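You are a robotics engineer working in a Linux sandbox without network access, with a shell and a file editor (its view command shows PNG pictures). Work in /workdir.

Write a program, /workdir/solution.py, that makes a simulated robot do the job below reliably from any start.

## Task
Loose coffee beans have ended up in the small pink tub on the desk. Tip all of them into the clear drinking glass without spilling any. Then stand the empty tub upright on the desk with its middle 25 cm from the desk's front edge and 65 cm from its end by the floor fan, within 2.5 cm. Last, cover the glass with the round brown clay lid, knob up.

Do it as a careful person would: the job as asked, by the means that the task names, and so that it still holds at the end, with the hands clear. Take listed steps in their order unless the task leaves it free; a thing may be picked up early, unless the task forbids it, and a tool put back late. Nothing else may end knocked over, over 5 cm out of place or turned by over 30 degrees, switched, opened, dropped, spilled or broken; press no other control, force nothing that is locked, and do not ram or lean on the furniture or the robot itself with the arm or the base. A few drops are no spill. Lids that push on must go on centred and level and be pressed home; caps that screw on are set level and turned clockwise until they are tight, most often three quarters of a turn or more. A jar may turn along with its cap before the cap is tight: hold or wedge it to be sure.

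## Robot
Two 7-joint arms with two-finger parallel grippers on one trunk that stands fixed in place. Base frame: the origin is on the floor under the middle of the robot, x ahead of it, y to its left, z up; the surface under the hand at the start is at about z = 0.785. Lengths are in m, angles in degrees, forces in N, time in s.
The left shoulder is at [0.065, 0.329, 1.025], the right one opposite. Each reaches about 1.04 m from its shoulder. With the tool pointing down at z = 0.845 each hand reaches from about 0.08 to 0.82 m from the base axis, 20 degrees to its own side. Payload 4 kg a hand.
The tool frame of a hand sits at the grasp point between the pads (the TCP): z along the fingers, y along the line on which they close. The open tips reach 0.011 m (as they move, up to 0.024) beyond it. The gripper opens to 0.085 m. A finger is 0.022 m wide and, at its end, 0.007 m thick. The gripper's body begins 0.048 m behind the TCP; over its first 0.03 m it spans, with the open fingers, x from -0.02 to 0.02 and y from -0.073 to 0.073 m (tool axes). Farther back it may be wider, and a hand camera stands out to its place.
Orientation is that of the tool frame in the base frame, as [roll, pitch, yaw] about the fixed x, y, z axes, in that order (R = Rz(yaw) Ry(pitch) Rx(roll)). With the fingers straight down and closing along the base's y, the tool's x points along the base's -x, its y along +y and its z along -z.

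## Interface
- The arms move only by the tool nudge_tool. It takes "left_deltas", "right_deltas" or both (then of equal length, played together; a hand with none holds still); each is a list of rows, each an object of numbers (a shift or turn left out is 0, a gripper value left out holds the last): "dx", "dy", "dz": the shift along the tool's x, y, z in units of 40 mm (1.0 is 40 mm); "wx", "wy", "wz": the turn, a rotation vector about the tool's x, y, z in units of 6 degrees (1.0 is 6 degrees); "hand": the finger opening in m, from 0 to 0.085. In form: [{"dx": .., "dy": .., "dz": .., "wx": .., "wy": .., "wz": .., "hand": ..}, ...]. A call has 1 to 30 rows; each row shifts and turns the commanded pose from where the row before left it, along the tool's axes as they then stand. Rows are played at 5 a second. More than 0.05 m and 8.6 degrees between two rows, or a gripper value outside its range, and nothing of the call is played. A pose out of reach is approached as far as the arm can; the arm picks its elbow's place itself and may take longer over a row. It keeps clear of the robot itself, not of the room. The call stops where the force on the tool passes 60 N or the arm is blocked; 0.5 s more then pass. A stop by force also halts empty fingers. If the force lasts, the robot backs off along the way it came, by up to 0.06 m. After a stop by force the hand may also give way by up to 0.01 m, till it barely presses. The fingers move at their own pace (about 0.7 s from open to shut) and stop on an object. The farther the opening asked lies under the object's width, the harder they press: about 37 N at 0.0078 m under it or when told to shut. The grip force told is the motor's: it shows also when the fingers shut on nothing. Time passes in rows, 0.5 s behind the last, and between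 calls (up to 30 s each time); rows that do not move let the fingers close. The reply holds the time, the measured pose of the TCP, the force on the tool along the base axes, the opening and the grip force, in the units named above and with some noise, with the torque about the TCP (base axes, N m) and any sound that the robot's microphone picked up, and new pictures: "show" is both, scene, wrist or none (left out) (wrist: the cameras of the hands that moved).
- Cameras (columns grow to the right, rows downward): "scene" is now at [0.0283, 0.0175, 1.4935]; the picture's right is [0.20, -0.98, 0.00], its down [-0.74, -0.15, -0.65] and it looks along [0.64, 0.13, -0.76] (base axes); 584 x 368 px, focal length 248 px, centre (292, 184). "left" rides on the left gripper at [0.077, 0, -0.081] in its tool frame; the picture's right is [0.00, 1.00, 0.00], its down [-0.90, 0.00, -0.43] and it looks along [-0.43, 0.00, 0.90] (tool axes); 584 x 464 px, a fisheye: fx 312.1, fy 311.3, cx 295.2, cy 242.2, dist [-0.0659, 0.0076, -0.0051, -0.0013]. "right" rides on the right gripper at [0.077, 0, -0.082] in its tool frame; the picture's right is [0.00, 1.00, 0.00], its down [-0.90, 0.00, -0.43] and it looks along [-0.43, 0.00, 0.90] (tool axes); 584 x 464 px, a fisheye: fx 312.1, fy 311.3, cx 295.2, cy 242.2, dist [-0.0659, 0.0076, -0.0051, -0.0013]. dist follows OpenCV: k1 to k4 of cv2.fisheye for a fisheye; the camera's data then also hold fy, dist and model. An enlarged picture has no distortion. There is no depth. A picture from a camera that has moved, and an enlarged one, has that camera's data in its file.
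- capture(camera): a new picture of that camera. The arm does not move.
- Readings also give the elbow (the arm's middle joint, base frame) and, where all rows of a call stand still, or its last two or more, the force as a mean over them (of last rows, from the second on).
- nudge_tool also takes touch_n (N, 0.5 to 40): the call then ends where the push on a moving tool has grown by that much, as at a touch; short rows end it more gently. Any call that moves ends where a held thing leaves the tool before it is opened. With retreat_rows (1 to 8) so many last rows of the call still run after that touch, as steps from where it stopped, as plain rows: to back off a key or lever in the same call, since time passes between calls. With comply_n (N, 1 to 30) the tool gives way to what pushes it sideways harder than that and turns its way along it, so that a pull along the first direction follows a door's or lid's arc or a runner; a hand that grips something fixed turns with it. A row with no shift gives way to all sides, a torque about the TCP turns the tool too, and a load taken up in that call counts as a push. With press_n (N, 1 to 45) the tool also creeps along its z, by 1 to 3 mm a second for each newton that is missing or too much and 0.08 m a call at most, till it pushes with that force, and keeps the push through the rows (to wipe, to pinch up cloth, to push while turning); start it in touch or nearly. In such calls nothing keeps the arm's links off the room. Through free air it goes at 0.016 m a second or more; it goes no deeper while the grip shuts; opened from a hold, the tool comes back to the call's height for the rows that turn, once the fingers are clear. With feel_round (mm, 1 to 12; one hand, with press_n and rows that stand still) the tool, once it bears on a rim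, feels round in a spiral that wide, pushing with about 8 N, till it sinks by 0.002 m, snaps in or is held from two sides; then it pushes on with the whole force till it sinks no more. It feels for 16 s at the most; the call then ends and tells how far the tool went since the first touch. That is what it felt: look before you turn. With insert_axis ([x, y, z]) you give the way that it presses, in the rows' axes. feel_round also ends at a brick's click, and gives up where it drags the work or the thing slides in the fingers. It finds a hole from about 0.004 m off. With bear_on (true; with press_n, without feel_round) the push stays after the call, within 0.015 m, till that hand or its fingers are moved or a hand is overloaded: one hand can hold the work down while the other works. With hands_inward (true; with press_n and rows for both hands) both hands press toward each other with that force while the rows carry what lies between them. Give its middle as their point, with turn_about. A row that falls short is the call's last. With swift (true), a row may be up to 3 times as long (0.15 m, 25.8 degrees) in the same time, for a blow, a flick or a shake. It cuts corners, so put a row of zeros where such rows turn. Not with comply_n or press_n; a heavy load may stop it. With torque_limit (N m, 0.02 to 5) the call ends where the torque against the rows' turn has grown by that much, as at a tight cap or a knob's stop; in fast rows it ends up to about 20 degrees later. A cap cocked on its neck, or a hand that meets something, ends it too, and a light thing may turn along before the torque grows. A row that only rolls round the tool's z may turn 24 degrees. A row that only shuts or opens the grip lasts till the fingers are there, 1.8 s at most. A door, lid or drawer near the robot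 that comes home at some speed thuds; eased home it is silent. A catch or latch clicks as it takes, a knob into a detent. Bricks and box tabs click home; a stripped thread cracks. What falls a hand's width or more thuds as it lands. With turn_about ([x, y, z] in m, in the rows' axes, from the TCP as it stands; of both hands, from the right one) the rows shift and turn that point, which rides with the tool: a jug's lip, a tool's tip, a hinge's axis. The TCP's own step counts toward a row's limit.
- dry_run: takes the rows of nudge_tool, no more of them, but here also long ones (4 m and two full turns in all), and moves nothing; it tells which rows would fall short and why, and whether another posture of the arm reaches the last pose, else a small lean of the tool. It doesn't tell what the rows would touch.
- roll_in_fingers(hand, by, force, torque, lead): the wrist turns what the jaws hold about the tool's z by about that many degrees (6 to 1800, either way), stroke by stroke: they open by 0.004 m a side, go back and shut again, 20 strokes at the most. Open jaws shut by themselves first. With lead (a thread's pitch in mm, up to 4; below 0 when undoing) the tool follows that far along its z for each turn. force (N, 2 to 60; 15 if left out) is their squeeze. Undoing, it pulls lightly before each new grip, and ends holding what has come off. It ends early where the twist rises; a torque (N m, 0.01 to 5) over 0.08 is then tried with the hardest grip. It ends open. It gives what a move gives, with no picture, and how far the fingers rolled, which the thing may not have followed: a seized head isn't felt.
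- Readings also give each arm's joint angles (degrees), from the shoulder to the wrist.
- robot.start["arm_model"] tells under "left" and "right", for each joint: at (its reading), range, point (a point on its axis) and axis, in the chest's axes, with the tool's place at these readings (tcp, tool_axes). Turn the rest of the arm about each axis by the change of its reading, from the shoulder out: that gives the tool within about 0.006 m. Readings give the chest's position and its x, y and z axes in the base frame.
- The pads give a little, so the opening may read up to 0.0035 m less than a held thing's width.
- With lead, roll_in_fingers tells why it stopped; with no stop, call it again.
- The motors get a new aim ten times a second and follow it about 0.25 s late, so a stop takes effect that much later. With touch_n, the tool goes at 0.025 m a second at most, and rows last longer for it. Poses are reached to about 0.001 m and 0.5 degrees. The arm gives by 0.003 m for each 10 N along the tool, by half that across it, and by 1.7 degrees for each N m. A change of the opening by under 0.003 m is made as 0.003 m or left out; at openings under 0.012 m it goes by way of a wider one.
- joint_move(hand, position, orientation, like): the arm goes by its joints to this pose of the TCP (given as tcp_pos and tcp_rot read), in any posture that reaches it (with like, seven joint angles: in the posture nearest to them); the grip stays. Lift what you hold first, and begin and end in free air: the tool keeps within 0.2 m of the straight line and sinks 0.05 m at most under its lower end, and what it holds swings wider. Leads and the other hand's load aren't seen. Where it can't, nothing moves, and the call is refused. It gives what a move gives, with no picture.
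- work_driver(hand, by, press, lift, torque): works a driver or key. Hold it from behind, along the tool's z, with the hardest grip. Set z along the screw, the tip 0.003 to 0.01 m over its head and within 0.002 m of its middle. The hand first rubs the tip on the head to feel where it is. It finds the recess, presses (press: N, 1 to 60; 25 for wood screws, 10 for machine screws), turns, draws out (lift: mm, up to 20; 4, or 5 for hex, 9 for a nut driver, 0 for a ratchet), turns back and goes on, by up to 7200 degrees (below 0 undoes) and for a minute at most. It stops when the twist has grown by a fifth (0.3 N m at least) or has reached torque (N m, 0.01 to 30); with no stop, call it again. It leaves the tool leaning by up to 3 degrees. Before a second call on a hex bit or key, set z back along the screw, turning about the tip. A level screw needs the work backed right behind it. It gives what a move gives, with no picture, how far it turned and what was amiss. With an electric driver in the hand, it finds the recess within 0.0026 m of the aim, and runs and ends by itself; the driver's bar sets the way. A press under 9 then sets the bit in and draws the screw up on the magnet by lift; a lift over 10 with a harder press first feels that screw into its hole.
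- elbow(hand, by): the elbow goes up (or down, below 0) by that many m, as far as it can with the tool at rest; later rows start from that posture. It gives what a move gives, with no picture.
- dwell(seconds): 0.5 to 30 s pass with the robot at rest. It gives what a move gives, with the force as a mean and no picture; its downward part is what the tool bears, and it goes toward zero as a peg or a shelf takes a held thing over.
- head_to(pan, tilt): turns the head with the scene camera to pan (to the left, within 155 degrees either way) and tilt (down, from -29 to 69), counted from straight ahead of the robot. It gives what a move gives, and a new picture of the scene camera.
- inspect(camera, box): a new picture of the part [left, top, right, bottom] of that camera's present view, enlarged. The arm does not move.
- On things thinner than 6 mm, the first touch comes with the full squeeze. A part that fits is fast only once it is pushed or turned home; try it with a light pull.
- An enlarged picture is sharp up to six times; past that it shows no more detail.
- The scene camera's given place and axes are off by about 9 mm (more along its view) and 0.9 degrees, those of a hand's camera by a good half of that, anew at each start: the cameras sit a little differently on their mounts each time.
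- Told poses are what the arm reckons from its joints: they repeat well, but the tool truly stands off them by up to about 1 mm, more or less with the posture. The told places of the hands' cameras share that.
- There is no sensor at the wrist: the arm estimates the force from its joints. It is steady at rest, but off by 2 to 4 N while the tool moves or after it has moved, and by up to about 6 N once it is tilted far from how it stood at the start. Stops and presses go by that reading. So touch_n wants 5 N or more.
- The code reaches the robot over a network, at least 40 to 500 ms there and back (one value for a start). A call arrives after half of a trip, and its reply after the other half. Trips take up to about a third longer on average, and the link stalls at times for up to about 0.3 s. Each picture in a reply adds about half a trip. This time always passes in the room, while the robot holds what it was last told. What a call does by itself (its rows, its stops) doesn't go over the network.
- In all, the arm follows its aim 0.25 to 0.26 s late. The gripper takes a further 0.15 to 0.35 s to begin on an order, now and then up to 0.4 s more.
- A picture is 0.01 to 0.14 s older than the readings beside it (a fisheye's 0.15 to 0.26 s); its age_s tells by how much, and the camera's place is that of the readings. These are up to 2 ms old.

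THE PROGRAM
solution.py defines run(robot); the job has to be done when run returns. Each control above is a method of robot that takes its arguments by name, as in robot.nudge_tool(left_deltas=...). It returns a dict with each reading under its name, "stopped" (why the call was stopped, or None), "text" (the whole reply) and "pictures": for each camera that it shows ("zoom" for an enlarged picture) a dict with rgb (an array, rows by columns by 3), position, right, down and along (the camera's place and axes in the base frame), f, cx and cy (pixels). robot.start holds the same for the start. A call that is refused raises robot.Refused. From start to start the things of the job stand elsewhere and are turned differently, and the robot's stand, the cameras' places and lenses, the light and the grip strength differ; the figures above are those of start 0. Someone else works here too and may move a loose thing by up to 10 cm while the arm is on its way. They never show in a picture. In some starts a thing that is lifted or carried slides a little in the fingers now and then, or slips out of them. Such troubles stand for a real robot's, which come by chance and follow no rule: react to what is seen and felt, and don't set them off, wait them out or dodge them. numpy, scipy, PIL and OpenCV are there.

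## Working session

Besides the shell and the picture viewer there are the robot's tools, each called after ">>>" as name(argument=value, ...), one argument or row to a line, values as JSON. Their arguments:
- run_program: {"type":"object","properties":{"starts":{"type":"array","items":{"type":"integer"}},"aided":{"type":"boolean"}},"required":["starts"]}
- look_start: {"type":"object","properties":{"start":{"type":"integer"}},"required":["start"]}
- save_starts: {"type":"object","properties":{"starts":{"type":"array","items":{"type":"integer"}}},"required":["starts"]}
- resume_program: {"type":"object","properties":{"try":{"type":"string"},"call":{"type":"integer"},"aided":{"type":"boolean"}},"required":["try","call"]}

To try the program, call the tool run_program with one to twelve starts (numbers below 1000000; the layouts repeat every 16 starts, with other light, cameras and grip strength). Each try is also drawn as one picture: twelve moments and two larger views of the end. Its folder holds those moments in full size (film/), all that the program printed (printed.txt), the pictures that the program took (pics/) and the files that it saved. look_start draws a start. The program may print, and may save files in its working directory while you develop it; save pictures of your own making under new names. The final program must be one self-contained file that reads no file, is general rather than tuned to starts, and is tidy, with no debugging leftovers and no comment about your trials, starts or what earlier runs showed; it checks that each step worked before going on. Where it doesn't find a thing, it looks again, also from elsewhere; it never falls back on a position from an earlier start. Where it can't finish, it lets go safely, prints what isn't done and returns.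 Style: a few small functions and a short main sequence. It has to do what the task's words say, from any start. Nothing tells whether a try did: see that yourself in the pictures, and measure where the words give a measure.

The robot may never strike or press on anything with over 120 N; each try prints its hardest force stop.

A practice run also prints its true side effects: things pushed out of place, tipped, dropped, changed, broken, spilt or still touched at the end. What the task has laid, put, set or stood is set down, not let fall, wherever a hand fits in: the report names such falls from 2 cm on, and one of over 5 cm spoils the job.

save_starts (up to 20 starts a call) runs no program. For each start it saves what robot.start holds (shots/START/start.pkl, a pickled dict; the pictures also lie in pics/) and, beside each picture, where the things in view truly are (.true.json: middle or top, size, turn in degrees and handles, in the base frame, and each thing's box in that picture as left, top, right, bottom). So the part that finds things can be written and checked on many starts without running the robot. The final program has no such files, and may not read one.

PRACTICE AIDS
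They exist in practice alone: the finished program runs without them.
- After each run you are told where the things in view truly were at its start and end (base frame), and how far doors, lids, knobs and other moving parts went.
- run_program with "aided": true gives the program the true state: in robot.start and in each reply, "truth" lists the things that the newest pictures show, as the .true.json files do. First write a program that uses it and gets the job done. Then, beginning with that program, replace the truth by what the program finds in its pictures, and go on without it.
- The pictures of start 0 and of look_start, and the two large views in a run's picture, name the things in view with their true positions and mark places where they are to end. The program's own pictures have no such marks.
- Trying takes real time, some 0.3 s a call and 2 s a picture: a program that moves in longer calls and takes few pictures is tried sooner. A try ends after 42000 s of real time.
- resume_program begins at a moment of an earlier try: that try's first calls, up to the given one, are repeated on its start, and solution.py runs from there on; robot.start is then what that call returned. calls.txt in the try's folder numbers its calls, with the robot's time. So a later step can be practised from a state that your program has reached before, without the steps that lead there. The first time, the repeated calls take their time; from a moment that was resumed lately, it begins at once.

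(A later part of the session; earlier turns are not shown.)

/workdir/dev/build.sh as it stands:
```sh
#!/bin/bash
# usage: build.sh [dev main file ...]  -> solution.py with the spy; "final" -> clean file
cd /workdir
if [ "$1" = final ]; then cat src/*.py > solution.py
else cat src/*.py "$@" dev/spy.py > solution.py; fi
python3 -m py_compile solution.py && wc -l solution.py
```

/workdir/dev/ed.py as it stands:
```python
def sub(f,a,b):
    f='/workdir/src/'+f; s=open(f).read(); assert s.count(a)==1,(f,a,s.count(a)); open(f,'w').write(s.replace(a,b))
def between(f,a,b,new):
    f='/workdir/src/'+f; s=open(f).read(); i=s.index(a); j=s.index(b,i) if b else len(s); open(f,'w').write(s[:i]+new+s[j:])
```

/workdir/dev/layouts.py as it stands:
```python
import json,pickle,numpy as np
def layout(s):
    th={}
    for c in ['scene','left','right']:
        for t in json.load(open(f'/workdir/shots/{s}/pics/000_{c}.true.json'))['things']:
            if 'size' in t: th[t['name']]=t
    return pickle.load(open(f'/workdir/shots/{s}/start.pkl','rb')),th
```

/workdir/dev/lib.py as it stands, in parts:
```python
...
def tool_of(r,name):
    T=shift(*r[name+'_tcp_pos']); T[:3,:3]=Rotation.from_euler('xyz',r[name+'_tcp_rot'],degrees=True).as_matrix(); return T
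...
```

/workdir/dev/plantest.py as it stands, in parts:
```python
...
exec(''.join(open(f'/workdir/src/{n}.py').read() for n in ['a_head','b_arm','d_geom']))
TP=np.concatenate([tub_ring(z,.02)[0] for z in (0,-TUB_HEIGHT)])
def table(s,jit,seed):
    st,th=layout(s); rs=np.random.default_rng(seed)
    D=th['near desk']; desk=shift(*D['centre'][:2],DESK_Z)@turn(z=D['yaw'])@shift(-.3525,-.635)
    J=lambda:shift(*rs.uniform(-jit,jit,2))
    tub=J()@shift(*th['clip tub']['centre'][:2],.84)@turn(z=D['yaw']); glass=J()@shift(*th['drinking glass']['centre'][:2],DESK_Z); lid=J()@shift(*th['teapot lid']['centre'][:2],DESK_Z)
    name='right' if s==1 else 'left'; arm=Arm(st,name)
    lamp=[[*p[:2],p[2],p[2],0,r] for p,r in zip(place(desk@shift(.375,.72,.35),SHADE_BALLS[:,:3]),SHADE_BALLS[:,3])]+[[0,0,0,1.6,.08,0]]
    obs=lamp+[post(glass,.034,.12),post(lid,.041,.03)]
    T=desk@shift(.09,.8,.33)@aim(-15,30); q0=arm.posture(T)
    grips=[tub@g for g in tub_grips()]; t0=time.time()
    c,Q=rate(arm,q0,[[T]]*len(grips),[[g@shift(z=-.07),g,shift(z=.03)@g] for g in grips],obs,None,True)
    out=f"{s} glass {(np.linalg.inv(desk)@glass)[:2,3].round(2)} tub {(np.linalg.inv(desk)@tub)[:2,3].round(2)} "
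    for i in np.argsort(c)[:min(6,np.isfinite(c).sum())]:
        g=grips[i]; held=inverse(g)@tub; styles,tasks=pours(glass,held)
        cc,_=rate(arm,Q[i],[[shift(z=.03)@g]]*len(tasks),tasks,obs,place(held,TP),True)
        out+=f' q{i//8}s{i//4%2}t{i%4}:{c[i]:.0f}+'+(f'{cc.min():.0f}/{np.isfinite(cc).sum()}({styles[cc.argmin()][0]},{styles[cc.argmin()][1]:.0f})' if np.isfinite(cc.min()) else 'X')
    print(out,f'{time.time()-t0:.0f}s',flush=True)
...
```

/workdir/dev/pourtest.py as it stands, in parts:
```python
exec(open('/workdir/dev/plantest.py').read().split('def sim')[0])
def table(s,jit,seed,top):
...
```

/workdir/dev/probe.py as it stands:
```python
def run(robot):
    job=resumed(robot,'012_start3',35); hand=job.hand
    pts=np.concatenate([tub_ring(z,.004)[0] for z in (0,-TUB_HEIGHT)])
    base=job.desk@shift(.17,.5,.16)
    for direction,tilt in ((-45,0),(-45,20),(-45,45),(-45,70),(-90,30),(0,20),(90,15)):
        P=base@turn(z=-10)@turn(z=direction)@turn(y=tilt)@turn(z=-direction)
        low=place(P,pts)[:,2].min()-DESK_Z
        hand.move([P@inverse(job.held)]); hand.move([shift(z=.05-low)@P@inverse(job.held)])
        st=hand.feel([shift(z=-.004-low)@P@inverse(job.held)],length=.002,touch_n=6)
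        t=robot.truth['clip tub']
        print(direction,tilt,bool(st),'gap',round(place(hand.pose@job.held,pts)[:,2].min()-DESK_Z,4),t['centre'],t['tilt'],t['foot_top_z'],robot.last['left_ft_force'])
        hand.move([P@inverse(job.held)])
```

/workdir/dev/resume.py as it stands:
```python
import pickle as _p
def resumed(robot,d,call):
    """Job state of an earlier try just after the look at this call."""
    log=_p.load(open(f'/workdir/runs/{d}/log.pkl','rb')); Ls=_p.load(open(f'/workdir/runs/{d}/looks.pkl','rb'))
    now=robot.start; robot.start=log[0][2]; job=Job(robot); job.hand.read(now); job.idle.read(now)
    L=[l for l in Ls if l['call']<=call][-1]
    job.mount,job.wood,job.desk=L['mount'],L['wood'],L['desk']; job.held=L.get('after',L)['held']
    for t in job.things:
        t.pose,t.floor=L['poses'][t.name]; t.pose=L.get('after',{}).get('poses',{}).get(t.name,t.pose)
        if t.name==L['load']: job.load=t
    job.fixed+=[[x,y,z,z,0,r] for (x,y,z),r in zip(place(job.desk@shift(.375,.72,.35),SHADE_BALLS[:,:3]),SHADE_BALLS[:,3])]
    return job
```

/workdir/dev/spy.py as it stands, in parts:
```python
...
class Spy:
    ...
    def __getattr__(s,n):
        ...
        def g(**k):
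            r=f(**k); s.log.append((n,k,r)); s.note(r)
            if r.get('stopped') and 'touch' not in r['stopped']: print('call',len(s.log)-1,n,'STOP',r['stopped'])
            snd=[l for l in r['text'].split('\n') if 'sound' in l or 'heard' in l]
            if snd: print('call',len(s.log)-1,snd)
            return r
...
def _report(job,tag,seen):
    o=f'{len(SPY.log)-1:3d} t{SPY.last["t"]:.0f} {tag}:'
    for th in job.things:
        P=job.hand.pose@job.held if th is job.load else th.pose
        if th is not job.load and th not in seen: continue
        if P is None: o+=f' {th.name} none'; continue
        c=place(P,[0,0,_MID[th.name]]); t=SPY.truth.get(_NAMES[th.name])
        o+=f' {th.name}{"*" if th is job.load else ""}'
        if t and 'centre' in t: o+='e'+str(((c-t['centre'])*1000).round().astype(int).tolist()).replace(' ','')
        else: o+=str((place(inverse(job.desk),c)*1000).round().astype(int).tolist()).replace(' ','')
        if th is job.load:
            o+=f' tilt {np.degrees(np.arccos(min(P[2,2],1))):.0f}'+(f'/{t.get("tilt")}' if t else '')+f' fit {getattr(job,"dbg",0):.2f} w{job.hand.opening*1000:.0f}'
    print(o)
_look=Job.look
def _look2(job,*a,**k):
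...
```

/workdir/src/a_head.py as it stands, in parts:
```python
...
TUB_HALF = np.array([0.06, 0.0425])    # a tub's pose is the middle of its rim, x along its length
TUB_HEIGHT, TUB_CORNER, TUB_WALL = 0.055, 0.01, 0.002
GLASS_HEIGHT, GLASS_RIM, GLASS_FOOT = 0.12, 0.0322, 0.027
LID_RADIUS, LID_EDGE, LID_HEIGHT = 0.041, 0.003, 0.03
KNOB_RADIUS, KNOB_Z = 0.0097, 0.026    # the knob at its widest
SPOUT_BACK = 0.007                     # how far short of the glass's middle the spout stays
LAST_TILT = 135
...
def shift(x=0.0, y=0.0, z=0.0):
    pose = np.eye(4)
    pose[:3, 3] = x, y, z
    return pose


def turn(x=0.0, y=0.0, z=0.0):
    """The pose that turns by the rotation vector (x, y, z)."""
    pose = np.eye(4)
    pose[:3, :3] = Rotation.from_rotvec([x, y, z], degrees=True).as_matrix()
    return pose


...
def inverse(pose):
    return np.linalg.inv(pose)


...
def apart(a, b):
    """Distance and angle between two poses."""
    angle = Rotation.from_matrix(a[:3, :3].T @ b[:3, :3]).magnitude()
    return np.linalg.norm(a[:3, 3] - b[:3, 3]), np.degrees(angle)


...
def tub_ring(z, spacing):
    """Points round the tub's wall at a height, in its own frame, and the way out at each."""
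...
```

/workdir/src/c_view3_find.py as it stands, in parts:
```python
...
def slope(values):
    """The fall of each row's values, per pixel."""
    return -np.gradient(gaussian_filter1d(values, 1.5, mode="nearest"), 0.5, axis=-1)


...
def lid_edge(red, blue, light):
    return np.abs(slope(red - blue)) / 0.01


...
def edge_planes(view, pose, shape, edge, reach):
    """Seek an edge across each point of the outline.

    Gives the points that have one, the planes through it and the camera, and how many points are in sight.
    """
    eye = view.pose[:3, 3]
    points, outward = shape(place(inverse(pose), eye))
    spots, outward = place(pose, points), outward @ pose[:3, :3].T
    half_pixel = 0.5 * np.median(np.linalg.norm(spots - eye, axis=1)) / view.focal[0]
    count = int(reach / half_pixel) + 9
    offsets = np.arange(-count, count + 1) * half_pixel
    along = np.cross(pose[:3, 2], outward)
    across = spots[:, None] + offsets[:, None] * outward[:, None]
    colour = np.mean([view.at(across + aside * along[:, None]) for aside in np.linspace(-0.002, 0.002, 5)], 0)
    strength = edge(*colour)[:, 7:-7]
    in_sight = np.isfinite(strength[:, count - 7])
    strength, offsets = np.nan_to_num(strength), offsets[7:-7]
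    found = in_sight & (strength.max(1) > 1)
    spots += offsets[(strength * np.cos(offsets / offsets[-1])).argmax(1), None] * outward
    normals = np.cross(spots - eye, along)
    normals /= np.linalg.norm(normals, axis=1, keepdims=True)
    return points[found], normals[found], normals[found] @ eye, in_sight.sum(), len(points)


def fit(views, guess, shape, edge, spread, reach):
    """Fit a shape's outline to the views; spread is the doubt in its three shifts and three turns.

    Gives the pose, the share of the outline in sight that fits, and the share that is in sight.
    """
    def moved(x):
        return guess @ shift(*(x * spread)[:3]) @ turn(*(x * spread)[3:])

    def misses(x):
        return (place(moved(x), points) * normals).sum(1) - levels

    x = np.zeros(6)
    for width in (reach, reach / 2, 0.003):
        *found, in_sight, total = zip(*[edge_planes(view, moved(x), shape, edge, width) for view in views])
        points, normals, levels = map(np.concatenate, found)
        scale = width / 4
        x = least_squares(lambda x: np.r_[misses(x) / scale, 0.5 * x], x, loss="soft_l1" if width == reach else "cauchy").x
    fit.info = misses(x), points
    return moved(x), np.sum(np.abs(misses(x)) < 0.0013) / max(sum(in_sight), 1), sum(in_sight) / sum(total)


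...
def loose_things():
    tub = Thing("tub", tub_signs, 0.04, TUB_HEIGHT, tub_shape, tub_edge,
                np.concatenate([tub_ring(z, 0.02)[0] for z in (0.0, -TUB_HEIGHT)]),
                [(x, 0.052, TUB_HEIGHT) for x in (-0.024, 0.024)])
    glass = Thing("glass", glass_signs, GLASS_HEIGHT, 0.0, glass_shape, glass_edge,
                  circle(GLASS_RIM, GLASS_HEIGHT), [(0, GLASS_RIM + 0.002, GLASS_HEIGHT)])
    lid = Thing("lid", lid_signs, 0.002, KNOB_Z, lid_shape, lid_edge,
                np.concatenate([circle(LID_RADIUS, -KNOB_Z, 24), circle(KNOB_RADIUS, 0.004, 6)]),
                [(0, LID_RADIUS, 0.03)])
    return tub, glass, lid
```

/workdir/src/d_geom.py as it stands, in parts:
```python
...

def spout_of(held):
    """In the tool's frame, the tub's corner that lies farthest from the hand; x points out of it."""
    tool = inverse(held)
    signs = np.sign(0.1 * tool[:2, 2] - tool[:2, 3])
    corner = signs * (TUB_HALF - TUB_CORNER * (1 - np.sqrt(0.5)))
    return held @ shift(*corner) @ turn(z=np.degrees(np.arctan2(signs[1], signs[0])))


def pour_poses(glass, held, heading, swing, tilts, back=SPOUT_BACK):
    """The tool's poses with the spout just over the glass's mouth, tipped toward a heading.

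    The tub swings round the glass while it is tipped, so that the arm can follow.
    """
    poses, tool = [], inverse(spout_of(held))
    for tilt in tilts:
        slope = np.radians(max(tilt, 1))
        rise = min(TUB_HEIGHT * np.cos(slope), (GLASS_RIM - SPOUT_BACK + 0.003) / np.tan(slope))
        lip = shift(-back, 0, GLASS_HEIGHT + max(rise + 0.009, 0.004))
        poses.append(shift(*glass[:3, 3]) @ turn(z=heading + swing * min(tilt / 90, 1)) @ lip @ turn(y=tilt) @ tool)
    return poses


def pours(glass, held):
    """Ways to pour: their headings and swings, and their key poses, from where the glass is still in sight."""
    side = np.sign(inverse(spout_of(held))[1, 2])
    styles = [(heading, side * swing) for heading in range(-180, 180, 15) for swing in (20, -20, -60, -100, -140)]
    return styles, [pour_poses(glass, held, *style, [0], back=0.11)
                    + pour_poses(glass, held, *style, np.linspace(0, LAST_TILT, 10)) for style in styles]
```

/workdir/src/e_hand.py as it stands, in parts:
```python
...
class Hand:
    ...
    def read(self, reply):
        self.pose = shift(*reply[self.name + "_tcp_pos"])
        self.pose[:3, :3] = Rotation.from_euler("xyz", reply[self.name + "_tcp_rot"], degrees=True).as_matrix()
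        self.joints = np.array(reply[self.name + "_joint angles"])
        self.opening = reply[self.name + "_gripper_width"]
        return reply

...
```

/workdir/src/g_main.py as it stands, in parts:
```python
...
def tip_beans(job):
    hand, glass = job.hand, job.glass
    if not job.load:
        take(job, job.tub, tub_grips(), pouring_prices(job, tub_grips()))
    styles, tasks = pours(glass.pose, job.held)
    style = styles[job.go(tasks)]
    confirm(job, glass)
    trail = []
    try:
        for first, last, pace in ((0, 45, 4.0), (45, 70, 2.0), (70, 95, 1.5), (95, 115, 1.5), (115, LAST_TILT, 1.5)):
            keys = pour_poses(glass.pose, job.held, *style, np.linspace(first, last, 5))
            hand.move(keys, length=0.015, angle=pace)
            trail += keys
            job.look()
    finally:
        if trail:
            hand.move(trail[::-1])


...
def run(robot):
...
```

```bash
cd /workdir; sed -i 's/for direction,tilt in .*/for direction,tilt in ((-45,45),(-45,70),(-45,20),(-90,30),(0,20),(90,15)):/' dev/probe.py; sed -i "s/^        hand.move(\[P@inverse(job.held)\])$/        if st and 'left the' in st: return\n        hand.move([P@inverse(job.held)])/" dev/probe.py; dev/build.sh dev/resume.py dev/probe.py; python3 - <<'E'
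import pickle
log=pickle.load(open('/workdir/runs/013_start3/log.pkl','rb'))
for n,k,r in log[1:9]: print(r['t'],r['left_tcp_pos'],r['left_gripper_width'],r['left_grasp_force'],r['left_ft_force'],[l for l in r['text'].split('\n') if ':' not in l or 'sound' in l])
print(log[7][2].keys())
E
```

```text
1005 solution.py
123.7 [0.6731, 0.031, 0.9457] 0.0029 31.9 [1.2, -2.5, -1.4] []
124.9 [0.6729, 0.0302, 0.8903] 0.0029 32.2 [1.0, -2.4, -0.3] []
131.2 [0.6725, 0.0302, 0.8436] 0.0029 31.4 [1.3, -1.4, -0.1] []
132.9 [0.6725, 0.0299, 0.9462] 0.0029 32.1 [0.2, -1.5, -1.9] []
134.3 [0.6747, 0.0286, 0.9559] 0.0029 31.4 [0.2, -0.7, -1.1] []
135.4 [0.6743, 0.0299, 0.9209] 0.0029 31.7 [0.6, -0.4, -0.5] []
137.7 [0.6746, 0.0293, 0.9039] 0.0 29.6 [1.3, 0.1, -0.4] []
139.1 [0.6735, 0.0297, 0.957] 0.0 29.3 [0.1, 0.4, -1.0] []
dict_keys(['stopped', 'text', 't', 'left_tcp_pos', 'left_tcp_rot', 'left_ft_force', 'left_torque', 'left_gripper_width', 'left_grasp_force', 'left_joint angles', 'left_elbow', 'right_tcp_pos', 'right_tcp_rot', 'right_ft_force', 'right_torque', 'right_gripper_width', 'right_grasp_force', 'right_joint angles', 'right_elbow', "left joints allow a turn about the tool's z of", 'chest position', 'chest axes', 'head pan, tilt', 'stopped in row 10 (left hand)', 'truth', 'pictures'])
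```

>>> resume_program(
  try="012_start3",
  call=35,
  aided=true,
)

```text
start 3: the program crashed; ended at 124 s after 1 calls; force stops 0; side effects: clip tub tipped; clip tub is still touched; picture: runs/014_start3/film.png
truly, at the start (base frame, m): clip tub middle [0.869, 0.342, 0.812], turned 0.0 degrees; drinking glass middle [0.672, 0.311, 0.845], turned 172.0 degrees; near desk middle [0.852, 0.125, 0.392], turned 0.0 degrees; teapot lid middle [0.589, -0.225, 0.8], turned -8.0 degrees
truly, at the end (base frame, m): clip tub middle [0.67, 0.021, 0.911], turned 1.0 degrees; drinking glass middle [0.672, 0.31, 0.845], turned 172.0 degrees; near desk middle [0.852, 0.125, 0.392], turned 0.0 degrees; teapot lid middle [0.589, -0.225, 0.8], turned -8.0 degrees; ballpoint pen middle [0.835, -0.14, 0.79], turned 65.0 degrees; study lamp shade middle [0.89, 0.198, 1.136], turned to -70.0 degrees (shut -70.0, open 10.0); alarm clock middle [1.03, -0.02, 0.869], turned -50.0 degrees; ballpoint pen middle [0.8, -0.28, 0.79], turned 110.0 degrees; clock winding key middle [1.064, 0.008, 0.853], turned to -0.0 degrees (shut 0.0, open 360.0); mobile phone middle [0.95, -0.2, 0.789], turned 20.0 degrees; ballpoint pen middle [0.882, -0.27, 0.79], turned 90.0 degrees; tape roll middle [1.015, -0.14, 0.8], turned -47.0 degrees
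truly, parts that move: study lamp shade turns from -70 (shut) to 10 (open) degrees: -70 at the start, -70 to -70 on the way, -70 at the end; clock winding key turns from 0 (shut) to 360 (open) degrees: -0 at the start, -0 to -0 on the way, -0 at the end
Traceback (most recent call last):
  File "solution.py", line 1004, in run
    try: _run(SPY)
         ~~~~^^^^^
  File "solution.py", line 947, in run
    hand.move([P@inverse(job.held)]); hand.move([shift(z=.05-low)@P@inverse(job.held)])
    ~~~~~~~~~^^^^^^^^^^^^^^^^^^^^^^^
  File "solution.py", line 684, in move
    raise Setback(f"the hand did not arrive ({stopped or 'it fell short'})")
<run_path>.Setback: the hand did not arrive (it fell short)
```

```bash
cd /workdir; cat > /tmp/t.py <<'E'
exec(open('/workdir/dev/lib.py').read())
log=pickle.load(open(sys.argv[1]+'/log.pkl','rb'))
for i in range(1,len(log)):
    n,k,r=log[i]
    if n!='nudge_tool': continue
    name='left' if 'left_deltas' in k else 'right'
    T=tool_of(log[i-1][2],name)
    for w in k[name+'_deltas']: T=T@shift(*[.04*w.get(a,0) for a in('dx','dy','dz')])@turn(*[6*w.get(a,0) for a in('wx','wy','wz')])
    f,a=apart(T,tool_of(r,name))
    if f>.003 or a>1: print(i,len(k[name+'_deltas']),round(f*1000,1),round(a,1),r[name+'_joint angles'],[l for l in r['text'].split('\n') if not l.startswith(('left_','right_','chest','head','t:','left joints','right joints'))])
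E
cp /tmp/t.py dev/errs.py; python3 dev/errs.py runs/014_start3;  python3 dev/errs.py runs/012_start3
```

```text
1 9 22.1 5.7 [36.4, 72.8, -8.2, 2.6, 36.8, 109.0, -13.0] ['left hand out of reach, approached as far as the arm can: row 9 (row 9: joint 4 at its end (1 is at the shoulder); short by 0.021 m and 6.0 degrees)']
22 19 7.7 0.7 [-13.3, 29.4, -24.9, 83.6, 40.2, 50.4, 23.1] []
24 18 4.5 1.3 [10.0, 35.9, -14.3, 84.3, 65.8, 65.5, 9.0] []
28 17 3.7 0.3 [34.5, 58.4, -1.2, 81.1, 86.2, 91.9, 0.2] []
37 15 12.7 0.3 [21.8, 47.2, 1.9, 85.0, 44.1, 25.1, -72.5] ["stopped in row 8 (left hand): the force on the tool changed by as much as was asked; the commanded pose now lies on the row's line, as far along as the tool got"]
61 16 13.9 0.7 [-1.4, 40.4, -16.1, 69.4, 22.8, 65.2, -32.9] ["stopped in row 7 (left hand): the force on the tool changed by as much as was asked; the commanded pose now lies on the row's line, as far along as the tool got"]
```

```bash
cd /workdir; sed -i 's/round(f\*1000,1),/((tool_of(r,name)-T)[:3,3]*1000).round(1),/; s/f>.003 or a>1/f>.002 or a>1/' dev/errs.py; python3 dev/errs.py runs/012_start3 | cut -c1-150; sed -i 's/base=job.desk@shift(.17,.5,.16)/base=job.desk@shift(.15,.64,.16)/' dev/probe.py;  dev/build.sh dev/resume.py dev/probe.py
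```

```text
22 19 [ 1.7 -0.7  7.4] 0.7 [-13.3, 29.4, -24.9, 83.6, 40.2, 50.4, 23.1] []
24 18 [-0.8  2.4 -3.8] 1.3 [10.0, 35.9, -14.3, 84.3, 65.8, 65.5, 9.0] []
26 21 [-0.5 -2.3 -0.3] 0.8 [26.0, 46.5, -6.7, 84.4, 79.5, 79.7, 2.5] []
28 17 [-0.2  0.1 -3.7] 0.3 [34.5, 58.4, -1.2, 81.1, 86.2, 91.9, 0.2] []
37 15 [ 0.8 -0.7 12.6] 0.3 [21.8, 47.2, 1.9, 85.0, 44.1, 25.1, -72.5] ["stopped in row 8 (left hand): the force on the tool changed by as much as was 
61 16 [-0.4 -0.6 13.9] 0.7 [-1.4, 40.4, -16.1, 69.4, 22.8, 65.2, -32.9] ["stopped in row 7 (left hand): the force on the tool changed by as much as wa
1005 solution.py
```

>>> resume_program(
  try="012_start3",
  call=35,
  aided=true,
)

```text
start 3: the program crashed; ended at 134 s after 5 calls; force stops 0; side effects: clip tub tipped; clip tub is still touched; picture: runs/015_start3/film.png
truly, at the start (base frame, m): clip tub middle [0.869, 0.342, 0.812], turned 0.0 degrees; drinking glass middle [0.672, 0.311, 0.845], turned 172.0 degrees; near desk middle [0.852, 0.125, 0.392], turned 0.0 degrees; teapot lid middle [0.589, -0.225, 0.8], turned -8.0 degrees
truly, at the end (base frame, m): clip tub middle [0.636, 0.151, 0.929], turned 10.0 degrees; drinking glass middle [0.672, 0.31, 0.845], turned 172.0 degrees; near desk middle [0.852, 0.125, 0.392], turned 0.0 degrees; teapot lid middle [0.589, -0.225, 0.8], turned -8.0 degrees; study lamp shade middle [0.89, 0.198, 1.136], turned to -70.0 degrees (shut -70.0, open 10.0); ballpoint pen middle [0.835, -0.14, 0.79], turned 65.0 degrees; alarm clock middle [1.03, -0.02, 0.869], turned -50.0 degrees; clock winding key middle [1.064, 0.008, 0.853], turned to -0.0 degrees (shut 0.0, open 360.0)
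truly, parts that move: study lamp shade turns from -70 (shut) to 10 (open) degrees: -70 at the start, -70 to -70 on the way, -70 at the end; clock winding key turns from 0 (shut) to 360 (open) degrees: -0 at the start, -0 to -0 on the way, -0 at the end
call 3 nudge_tool STOP stopped in row 27 (left hand): the force on the tool changed by as much as was asked; the commanded pose now lies on the row's line, as far along as the tool got
-45 45 True gap 0.0055 [0.641, 0.148, 0.855] 44 [0.785, 0.926] [-1.1, -0.9, 0.9]
Traceback (most recent call last):
  File "solution.py", line 1004, in run
    try: _run(SPY)
         ~~~~^^^^^
  File "solution.py", line 947, in run
    hand.move([P@inverse(job.held)]); hand.move([shift(z=.05-low)@P@inverse(job.held)])
    ~~~~~~~~~^^^^^^^^^^^^^^^^^^^^^^^
  File "solution.py", line 684, in move
    raise Setback(f"the hand did not arrive ({stopped or 'it fell short'})")
<run_path>.Setback: the hand did not arrive (it fell short)
```

```bash
cd /workdir; python3 - <<'E'
exec(open('/workdir/dev/ed.py').read())
between('d_geom.py','def spout_of',None,'''def spout_of(held):
    """In the tool's frame, the tub's corner that lies farthest from the hand; x points out of it."""
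    tool = inverse(held)
    signs = np.sign(0.1 * tool[:2, 2] - tool[:2, 3])
    return held @ shift(*(signs * TUB_HALF)) @ turn(z=np.degrees(np.arctan2(signs[1], signs[0])))


def pour_poses(glass, held, heading, swing, tilts):
    """The tool's poses for the tub tipped toward a heading, all of it above the glass's rim.

    The spout starts beside the glass and is over its mouth long before the beans run.
    Meanwhile the tub swings round the glass, so that the arm can follow.
    """
    poses, tool = [], inverse(spout_of(held))
    for tilt in tilts:
        back = np.interp(tilt, [0, 50], [0.11, SPOUT_BACK])
        over = max(TUB_HEIGHT * np.cos(np.radians(tilt)), 0) + np.interp(tilt, [50, 90, 105], [0.016, 0.009, 0.003])
        poses.append(shift(*glass[:3, 3]) @ turn(z=heading + swing * min(tilt / 90, 1))
                     @ shift(-back, 0, GLASS_HEIGHT + over) @ turn(y=tilt) @ tool)
    return poses


def pours(glass, held):
    """Ways to pour: their headings and swings, and their key poses."""
    side = np.sign(inverse(spout_of(held))[1, 2])
    styles = [(heading, side * swing) for heading in range(-180, 180, 15) for swing in (20, -20, -60, -100, -140)]
    return styles, [pour_poses(glass, held, *style, np.linspace(0, LAST_TILT, 10)) for style in styles]


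''')
sub('a_head.py','SPOUT_BACK = 0.007','SPOUT_BACK = 0.004')
sub('a_head.py','GLASS_HEIGHT, GLASS_RIM, GLASS_FOOT = 0.12, 0.0322, 0.027','GLASS_HEIGHT, GLASS_RIM = 0.12, 0.033')
sub('c_view3_find.py','''np.concatenate([tub_ring(z, 0.02)[0] for z in (0.0, -TUB_HEIGHT)]),''','''np.array([(x * TUB_HALF[0], y * TUB_HALF[1], z) for x in np.linspace(-1, 1, 7)
                          for y in np.linspace(-1, 1, 5) for z in (0, -TUB_HEIGHT) if 1 in (abs(x), abs(y))]),''')
sub('c_view3_find.py','''    half_pixel = 0.5 * np.median(np.linalg.norm(spots - eye, axis=1)) / view.focal[0]
    count = int(reach / half_pixel) + 9
    offsets = np.arange(-count, count + 1) * half_pixel
''','''    grain = max(0.5 * np.median(np.linalg.norm(spots - eye, axis=1)) / view.focal[0], 0.0004)
    count = int(reach / grain) + 9
    offsets = np.arange(-count, count + 1) * grain
''')
sub('c_view3_find.py','< 0.0013)','< 0.0018)')
sub('c_view3_find.py','return np.abs(slope(red - blue)) / 0.01','return np.hypot(slope(red - blue), 0.3 * slope(light)) / 0.01')
sub('g_main.py','((0, 45, 4.0), (45, 70, 2.0), (70, 95, 1.5), (95, 115, 1.5), (115, LAST_TILT, 1.5))','((0, 50, 4.0), (50, 75, 2.0), (75, 95, 1.5), (95, 115, 1.5), (115, LAST_TILT, 1.5))')
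s=open('dev/plantest.py').read().replace("TP=np.concatenate([tub_ring(z,.02)[0] for z in (0,-TUB_HEIGHT)])","TP=np.array([(x * TUB_HALF[0], y * TUB_HALF[1], z) for x in np.linspace(-1, 1, 7) for y in np.linspace(-1, 1, 5) for z in (0, -TUB_HEIGHT) if 1 in (abs(x), abs(y))])").replace(",None,True)",",None,blind=True)").replace("TP),True)","TP),blind=True)")
open('dev/plantest.py','w').write(s)
s=open('dev/spy.py').read()
s=s.replace("if r.get('stopped') and 'touch' not in r['stopped']: print('call',len(s.log)-1,n,'STOP',r['stopped'])","""if r.get('stopped') and 'as was asked' not in r['stopped']: print('call',len(s.log)-1,n,'STOP',r['stopped'][:70])
            g=s.fresh.get('drinking glass')
            if g and g.get('tilt',0)>0: print('call',len(s.log)-1,'GLASS TILT',g['tilt'])""")
s=s.replace("snd=[l for l in r['text'].split('\\n') if 'sound' in l or 'heard' in l]","snd=[l[:150] for l in r['text'].split('\\n') if l and not l.startswith(('left_','right_','chest','head','t:','left joints','right joints','stopped'))]")
s=s.replace("    print(o)\n","    open('detail.txt','a').write(o+'\\n')\n    if 'survey' in tag: print(o)\n")
open('dev/spy.py','w').write(s)
E
python3 dev/plantest.py 0 0 | cut -c1-170; dev/build.sh
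```

```text
0 glass [0.23 0.84] tub [0.41 0.8 ]  q0s1t2:7+7/10(-15,100) q0s0t0:7+8/8(-90,-20) 1s
1 glass [0.12 0.72] tub [0.33 0.63]  q0s1t0:2+7/6(-30,140) q0s0t1:4+6/5(-75,-20) q0s1t1:4+7/6(-45,140) q1s0t0:5+X q1s1t1:6+X q0s0t0:6+6/8(-75,-20) 3s
2 glass [0.21 0.86] tub [0.51 0.71]  q0s0t3:6+7/10(-75,-20) 1s
3 glass [0.17 0.82] tub [0.37 0.85]  q0s0t0:1+6/18(-75,-20) q0s0t1:2+5/12(-75,-20) q0s1t0:3+6/17(90,20) q0s0t2:5+5/10(-75,-20) q0s1t1:8+7/15(90,20) 2s
4 glass [0.12 0.66] tub [0.48 0.84]  q0s0t1:2+6/7(-105,-20) q0s0t2:2+6/7(-105,-20) q0s1t3:2+9/8(-45,100) q0s0t3:2+6/8(-90,-20) q0s0t0:2+6/11(-105,-20) q0s1t2:3+7/7(-45,10
5 glass [0.15 0.89] tub [0.41 0.87]  q0s0t0:2+16/2(105,-140) q3s1t0:2+11/3(30,140) q3s1t1:3+15/4(30,140) q3s1t2:4+X q3s0t0:4+11/4(-15,-20) q0s1t0:4+10/3(0,140) 3s
6 glass [0.07 0.82] tub [0.37 0.61]  q0s1t0:2+9/6(-60,140) q0s1t1:2+9/7(-30,100) q0s0t2:2+8/2(-75,-140) q0s1t2:3+X q0s0t3:3+7/6(-90,-140) q0s1t3:3+X 3s
7 glass [0.06 0.67] tub [0.47 0.65]  q0s1t3:3+X q0s1t2:7+9/8(-60,100) q0s0t3:8+20/2(-75,-140) 1s
8 glass [0.06 0.86] tub [0.35 0.77]  q0s0t1:1+16/1(-45,-20) q0s0t2:2+16/1(-60,20) q0s1t2:2+14/2(-45,100) q0s1t1:2+8/6(-30,100) q0s1t3:2+X q0s0t0:2+11/1(75,-140) 3s
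9 glass [0.06 0.87] tub [0.39 0.69]  q0s0t2:2+X q0s1t3:2+34/1(90,140) q0s0t3:2+X q0s1t2:2+11/6(-30,100) q0s1t1:8+8/9(-45,140) q0s0t1:8+10/2(75,-140) 3s
10 glass [0.15 0.87] tub [0.46 0.7 ]  q0s0t3:3+8/6(-75,-20) q0s1t3:5+20/4(-30,100) q0s0t2:10+7/7(-75,-20) 1s
11 glass [0.14 0.86] tub [0.44 0.88]  q0s1t1:1+7/7(-15,100) q0s0t1:1+6/9(-90,-20) q0s0t0:2+7/13(-90,-20) q0s1t2:2+7/9(-30,100) q0s0t2:2+7/8(-75,-20) q0s0t3:3+6/6(-75,-20)
12 glass [0.21 0.87] tub [0.43 0.7 ]  q0s0t3:2+6/10(-60,-20) q0s1t3:3+9/9(90,20) q0s0t2:5+6/19(-60,-20) q0s1t2:6+6/20(75,20) 2s
13 glass [0.05 0.74] tub [0.51 0.89]  q0s1t2:2+7/6(-45,100) q0s0t1:2+11/1(-120,20) q0s0t2:2+13/1(-60,-20) q0s1t3:2+7/13(-45,100) q0s0t3:3+X q0s1t1:3+7/5(-60,140) 3s
14 glass [0.23 0.84] tub [0.37 0.64]  q0s1t1:2+5/13(30,60) q0s1t2:2+6/13(45,60) q0s0t3:2+8/3(-60,-140) q0s0t2:2+6/13(-75,-20) q0s1t3:3+7/3(45,60) q0s1t0:3+7/10(30,60) 3s
15 glass [0.05 0.78] tub [0.41 0.89]  q0s1t1:1+7/5(-60,140) q0s0t0:1+11/3(-120,20) q0s0t1:1+X q0s1t0:1+8/5(-45,140) q0s1t2:2+7/8(-30,100) q0s0t2:2+20/2(-60,-20) 3s
983 solution.py
```

```bash
cd /workdir; ls; ls src dev runs; wc -l src/*
```

```text
__pycache__
dev
pics
runs
shots
solution.py
src
start0
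tab.py
dev:
build.sh
caltest.py
closeups.py
crop.py
ed.py
errs.py
findtest.py
kin.py
layouts.py
lib.py
mont.py
plantest.py
pourtest.py
probe.py
resume.py
shade.npy
spy.py
survey.py
why.py

runs:
002_start0
003_start0
004_start0
005_start0
006_start0
006_start1
006_start5
007_start0
007_start1
007_start5
008_start16
008_start17
008_start18
008_start19
008_start20
008_start21
008_start22
008_start23
008_start24
008_start25
008_start26
008_start27
009_start0
010_start0
011_start3
012_start3
013_start3
014_start3
015_start3

src:
a_head.py
b_arm.py
c_view.py
c_view2_cal.py
c_view3_find.py
d_geom.py
e_hand.py
f_job.py
g_main.py
  124 src/a_head.py
  144 src/b_arm.py
   67 src/c_view.py
   50 src/c_view2_cal.py
  217 src/c_view3_find.py
   43 src/d_geom.py
   55 src/e_hand.py
   74 src/f_job.py
  153 src/g_main.py
  927 total
```

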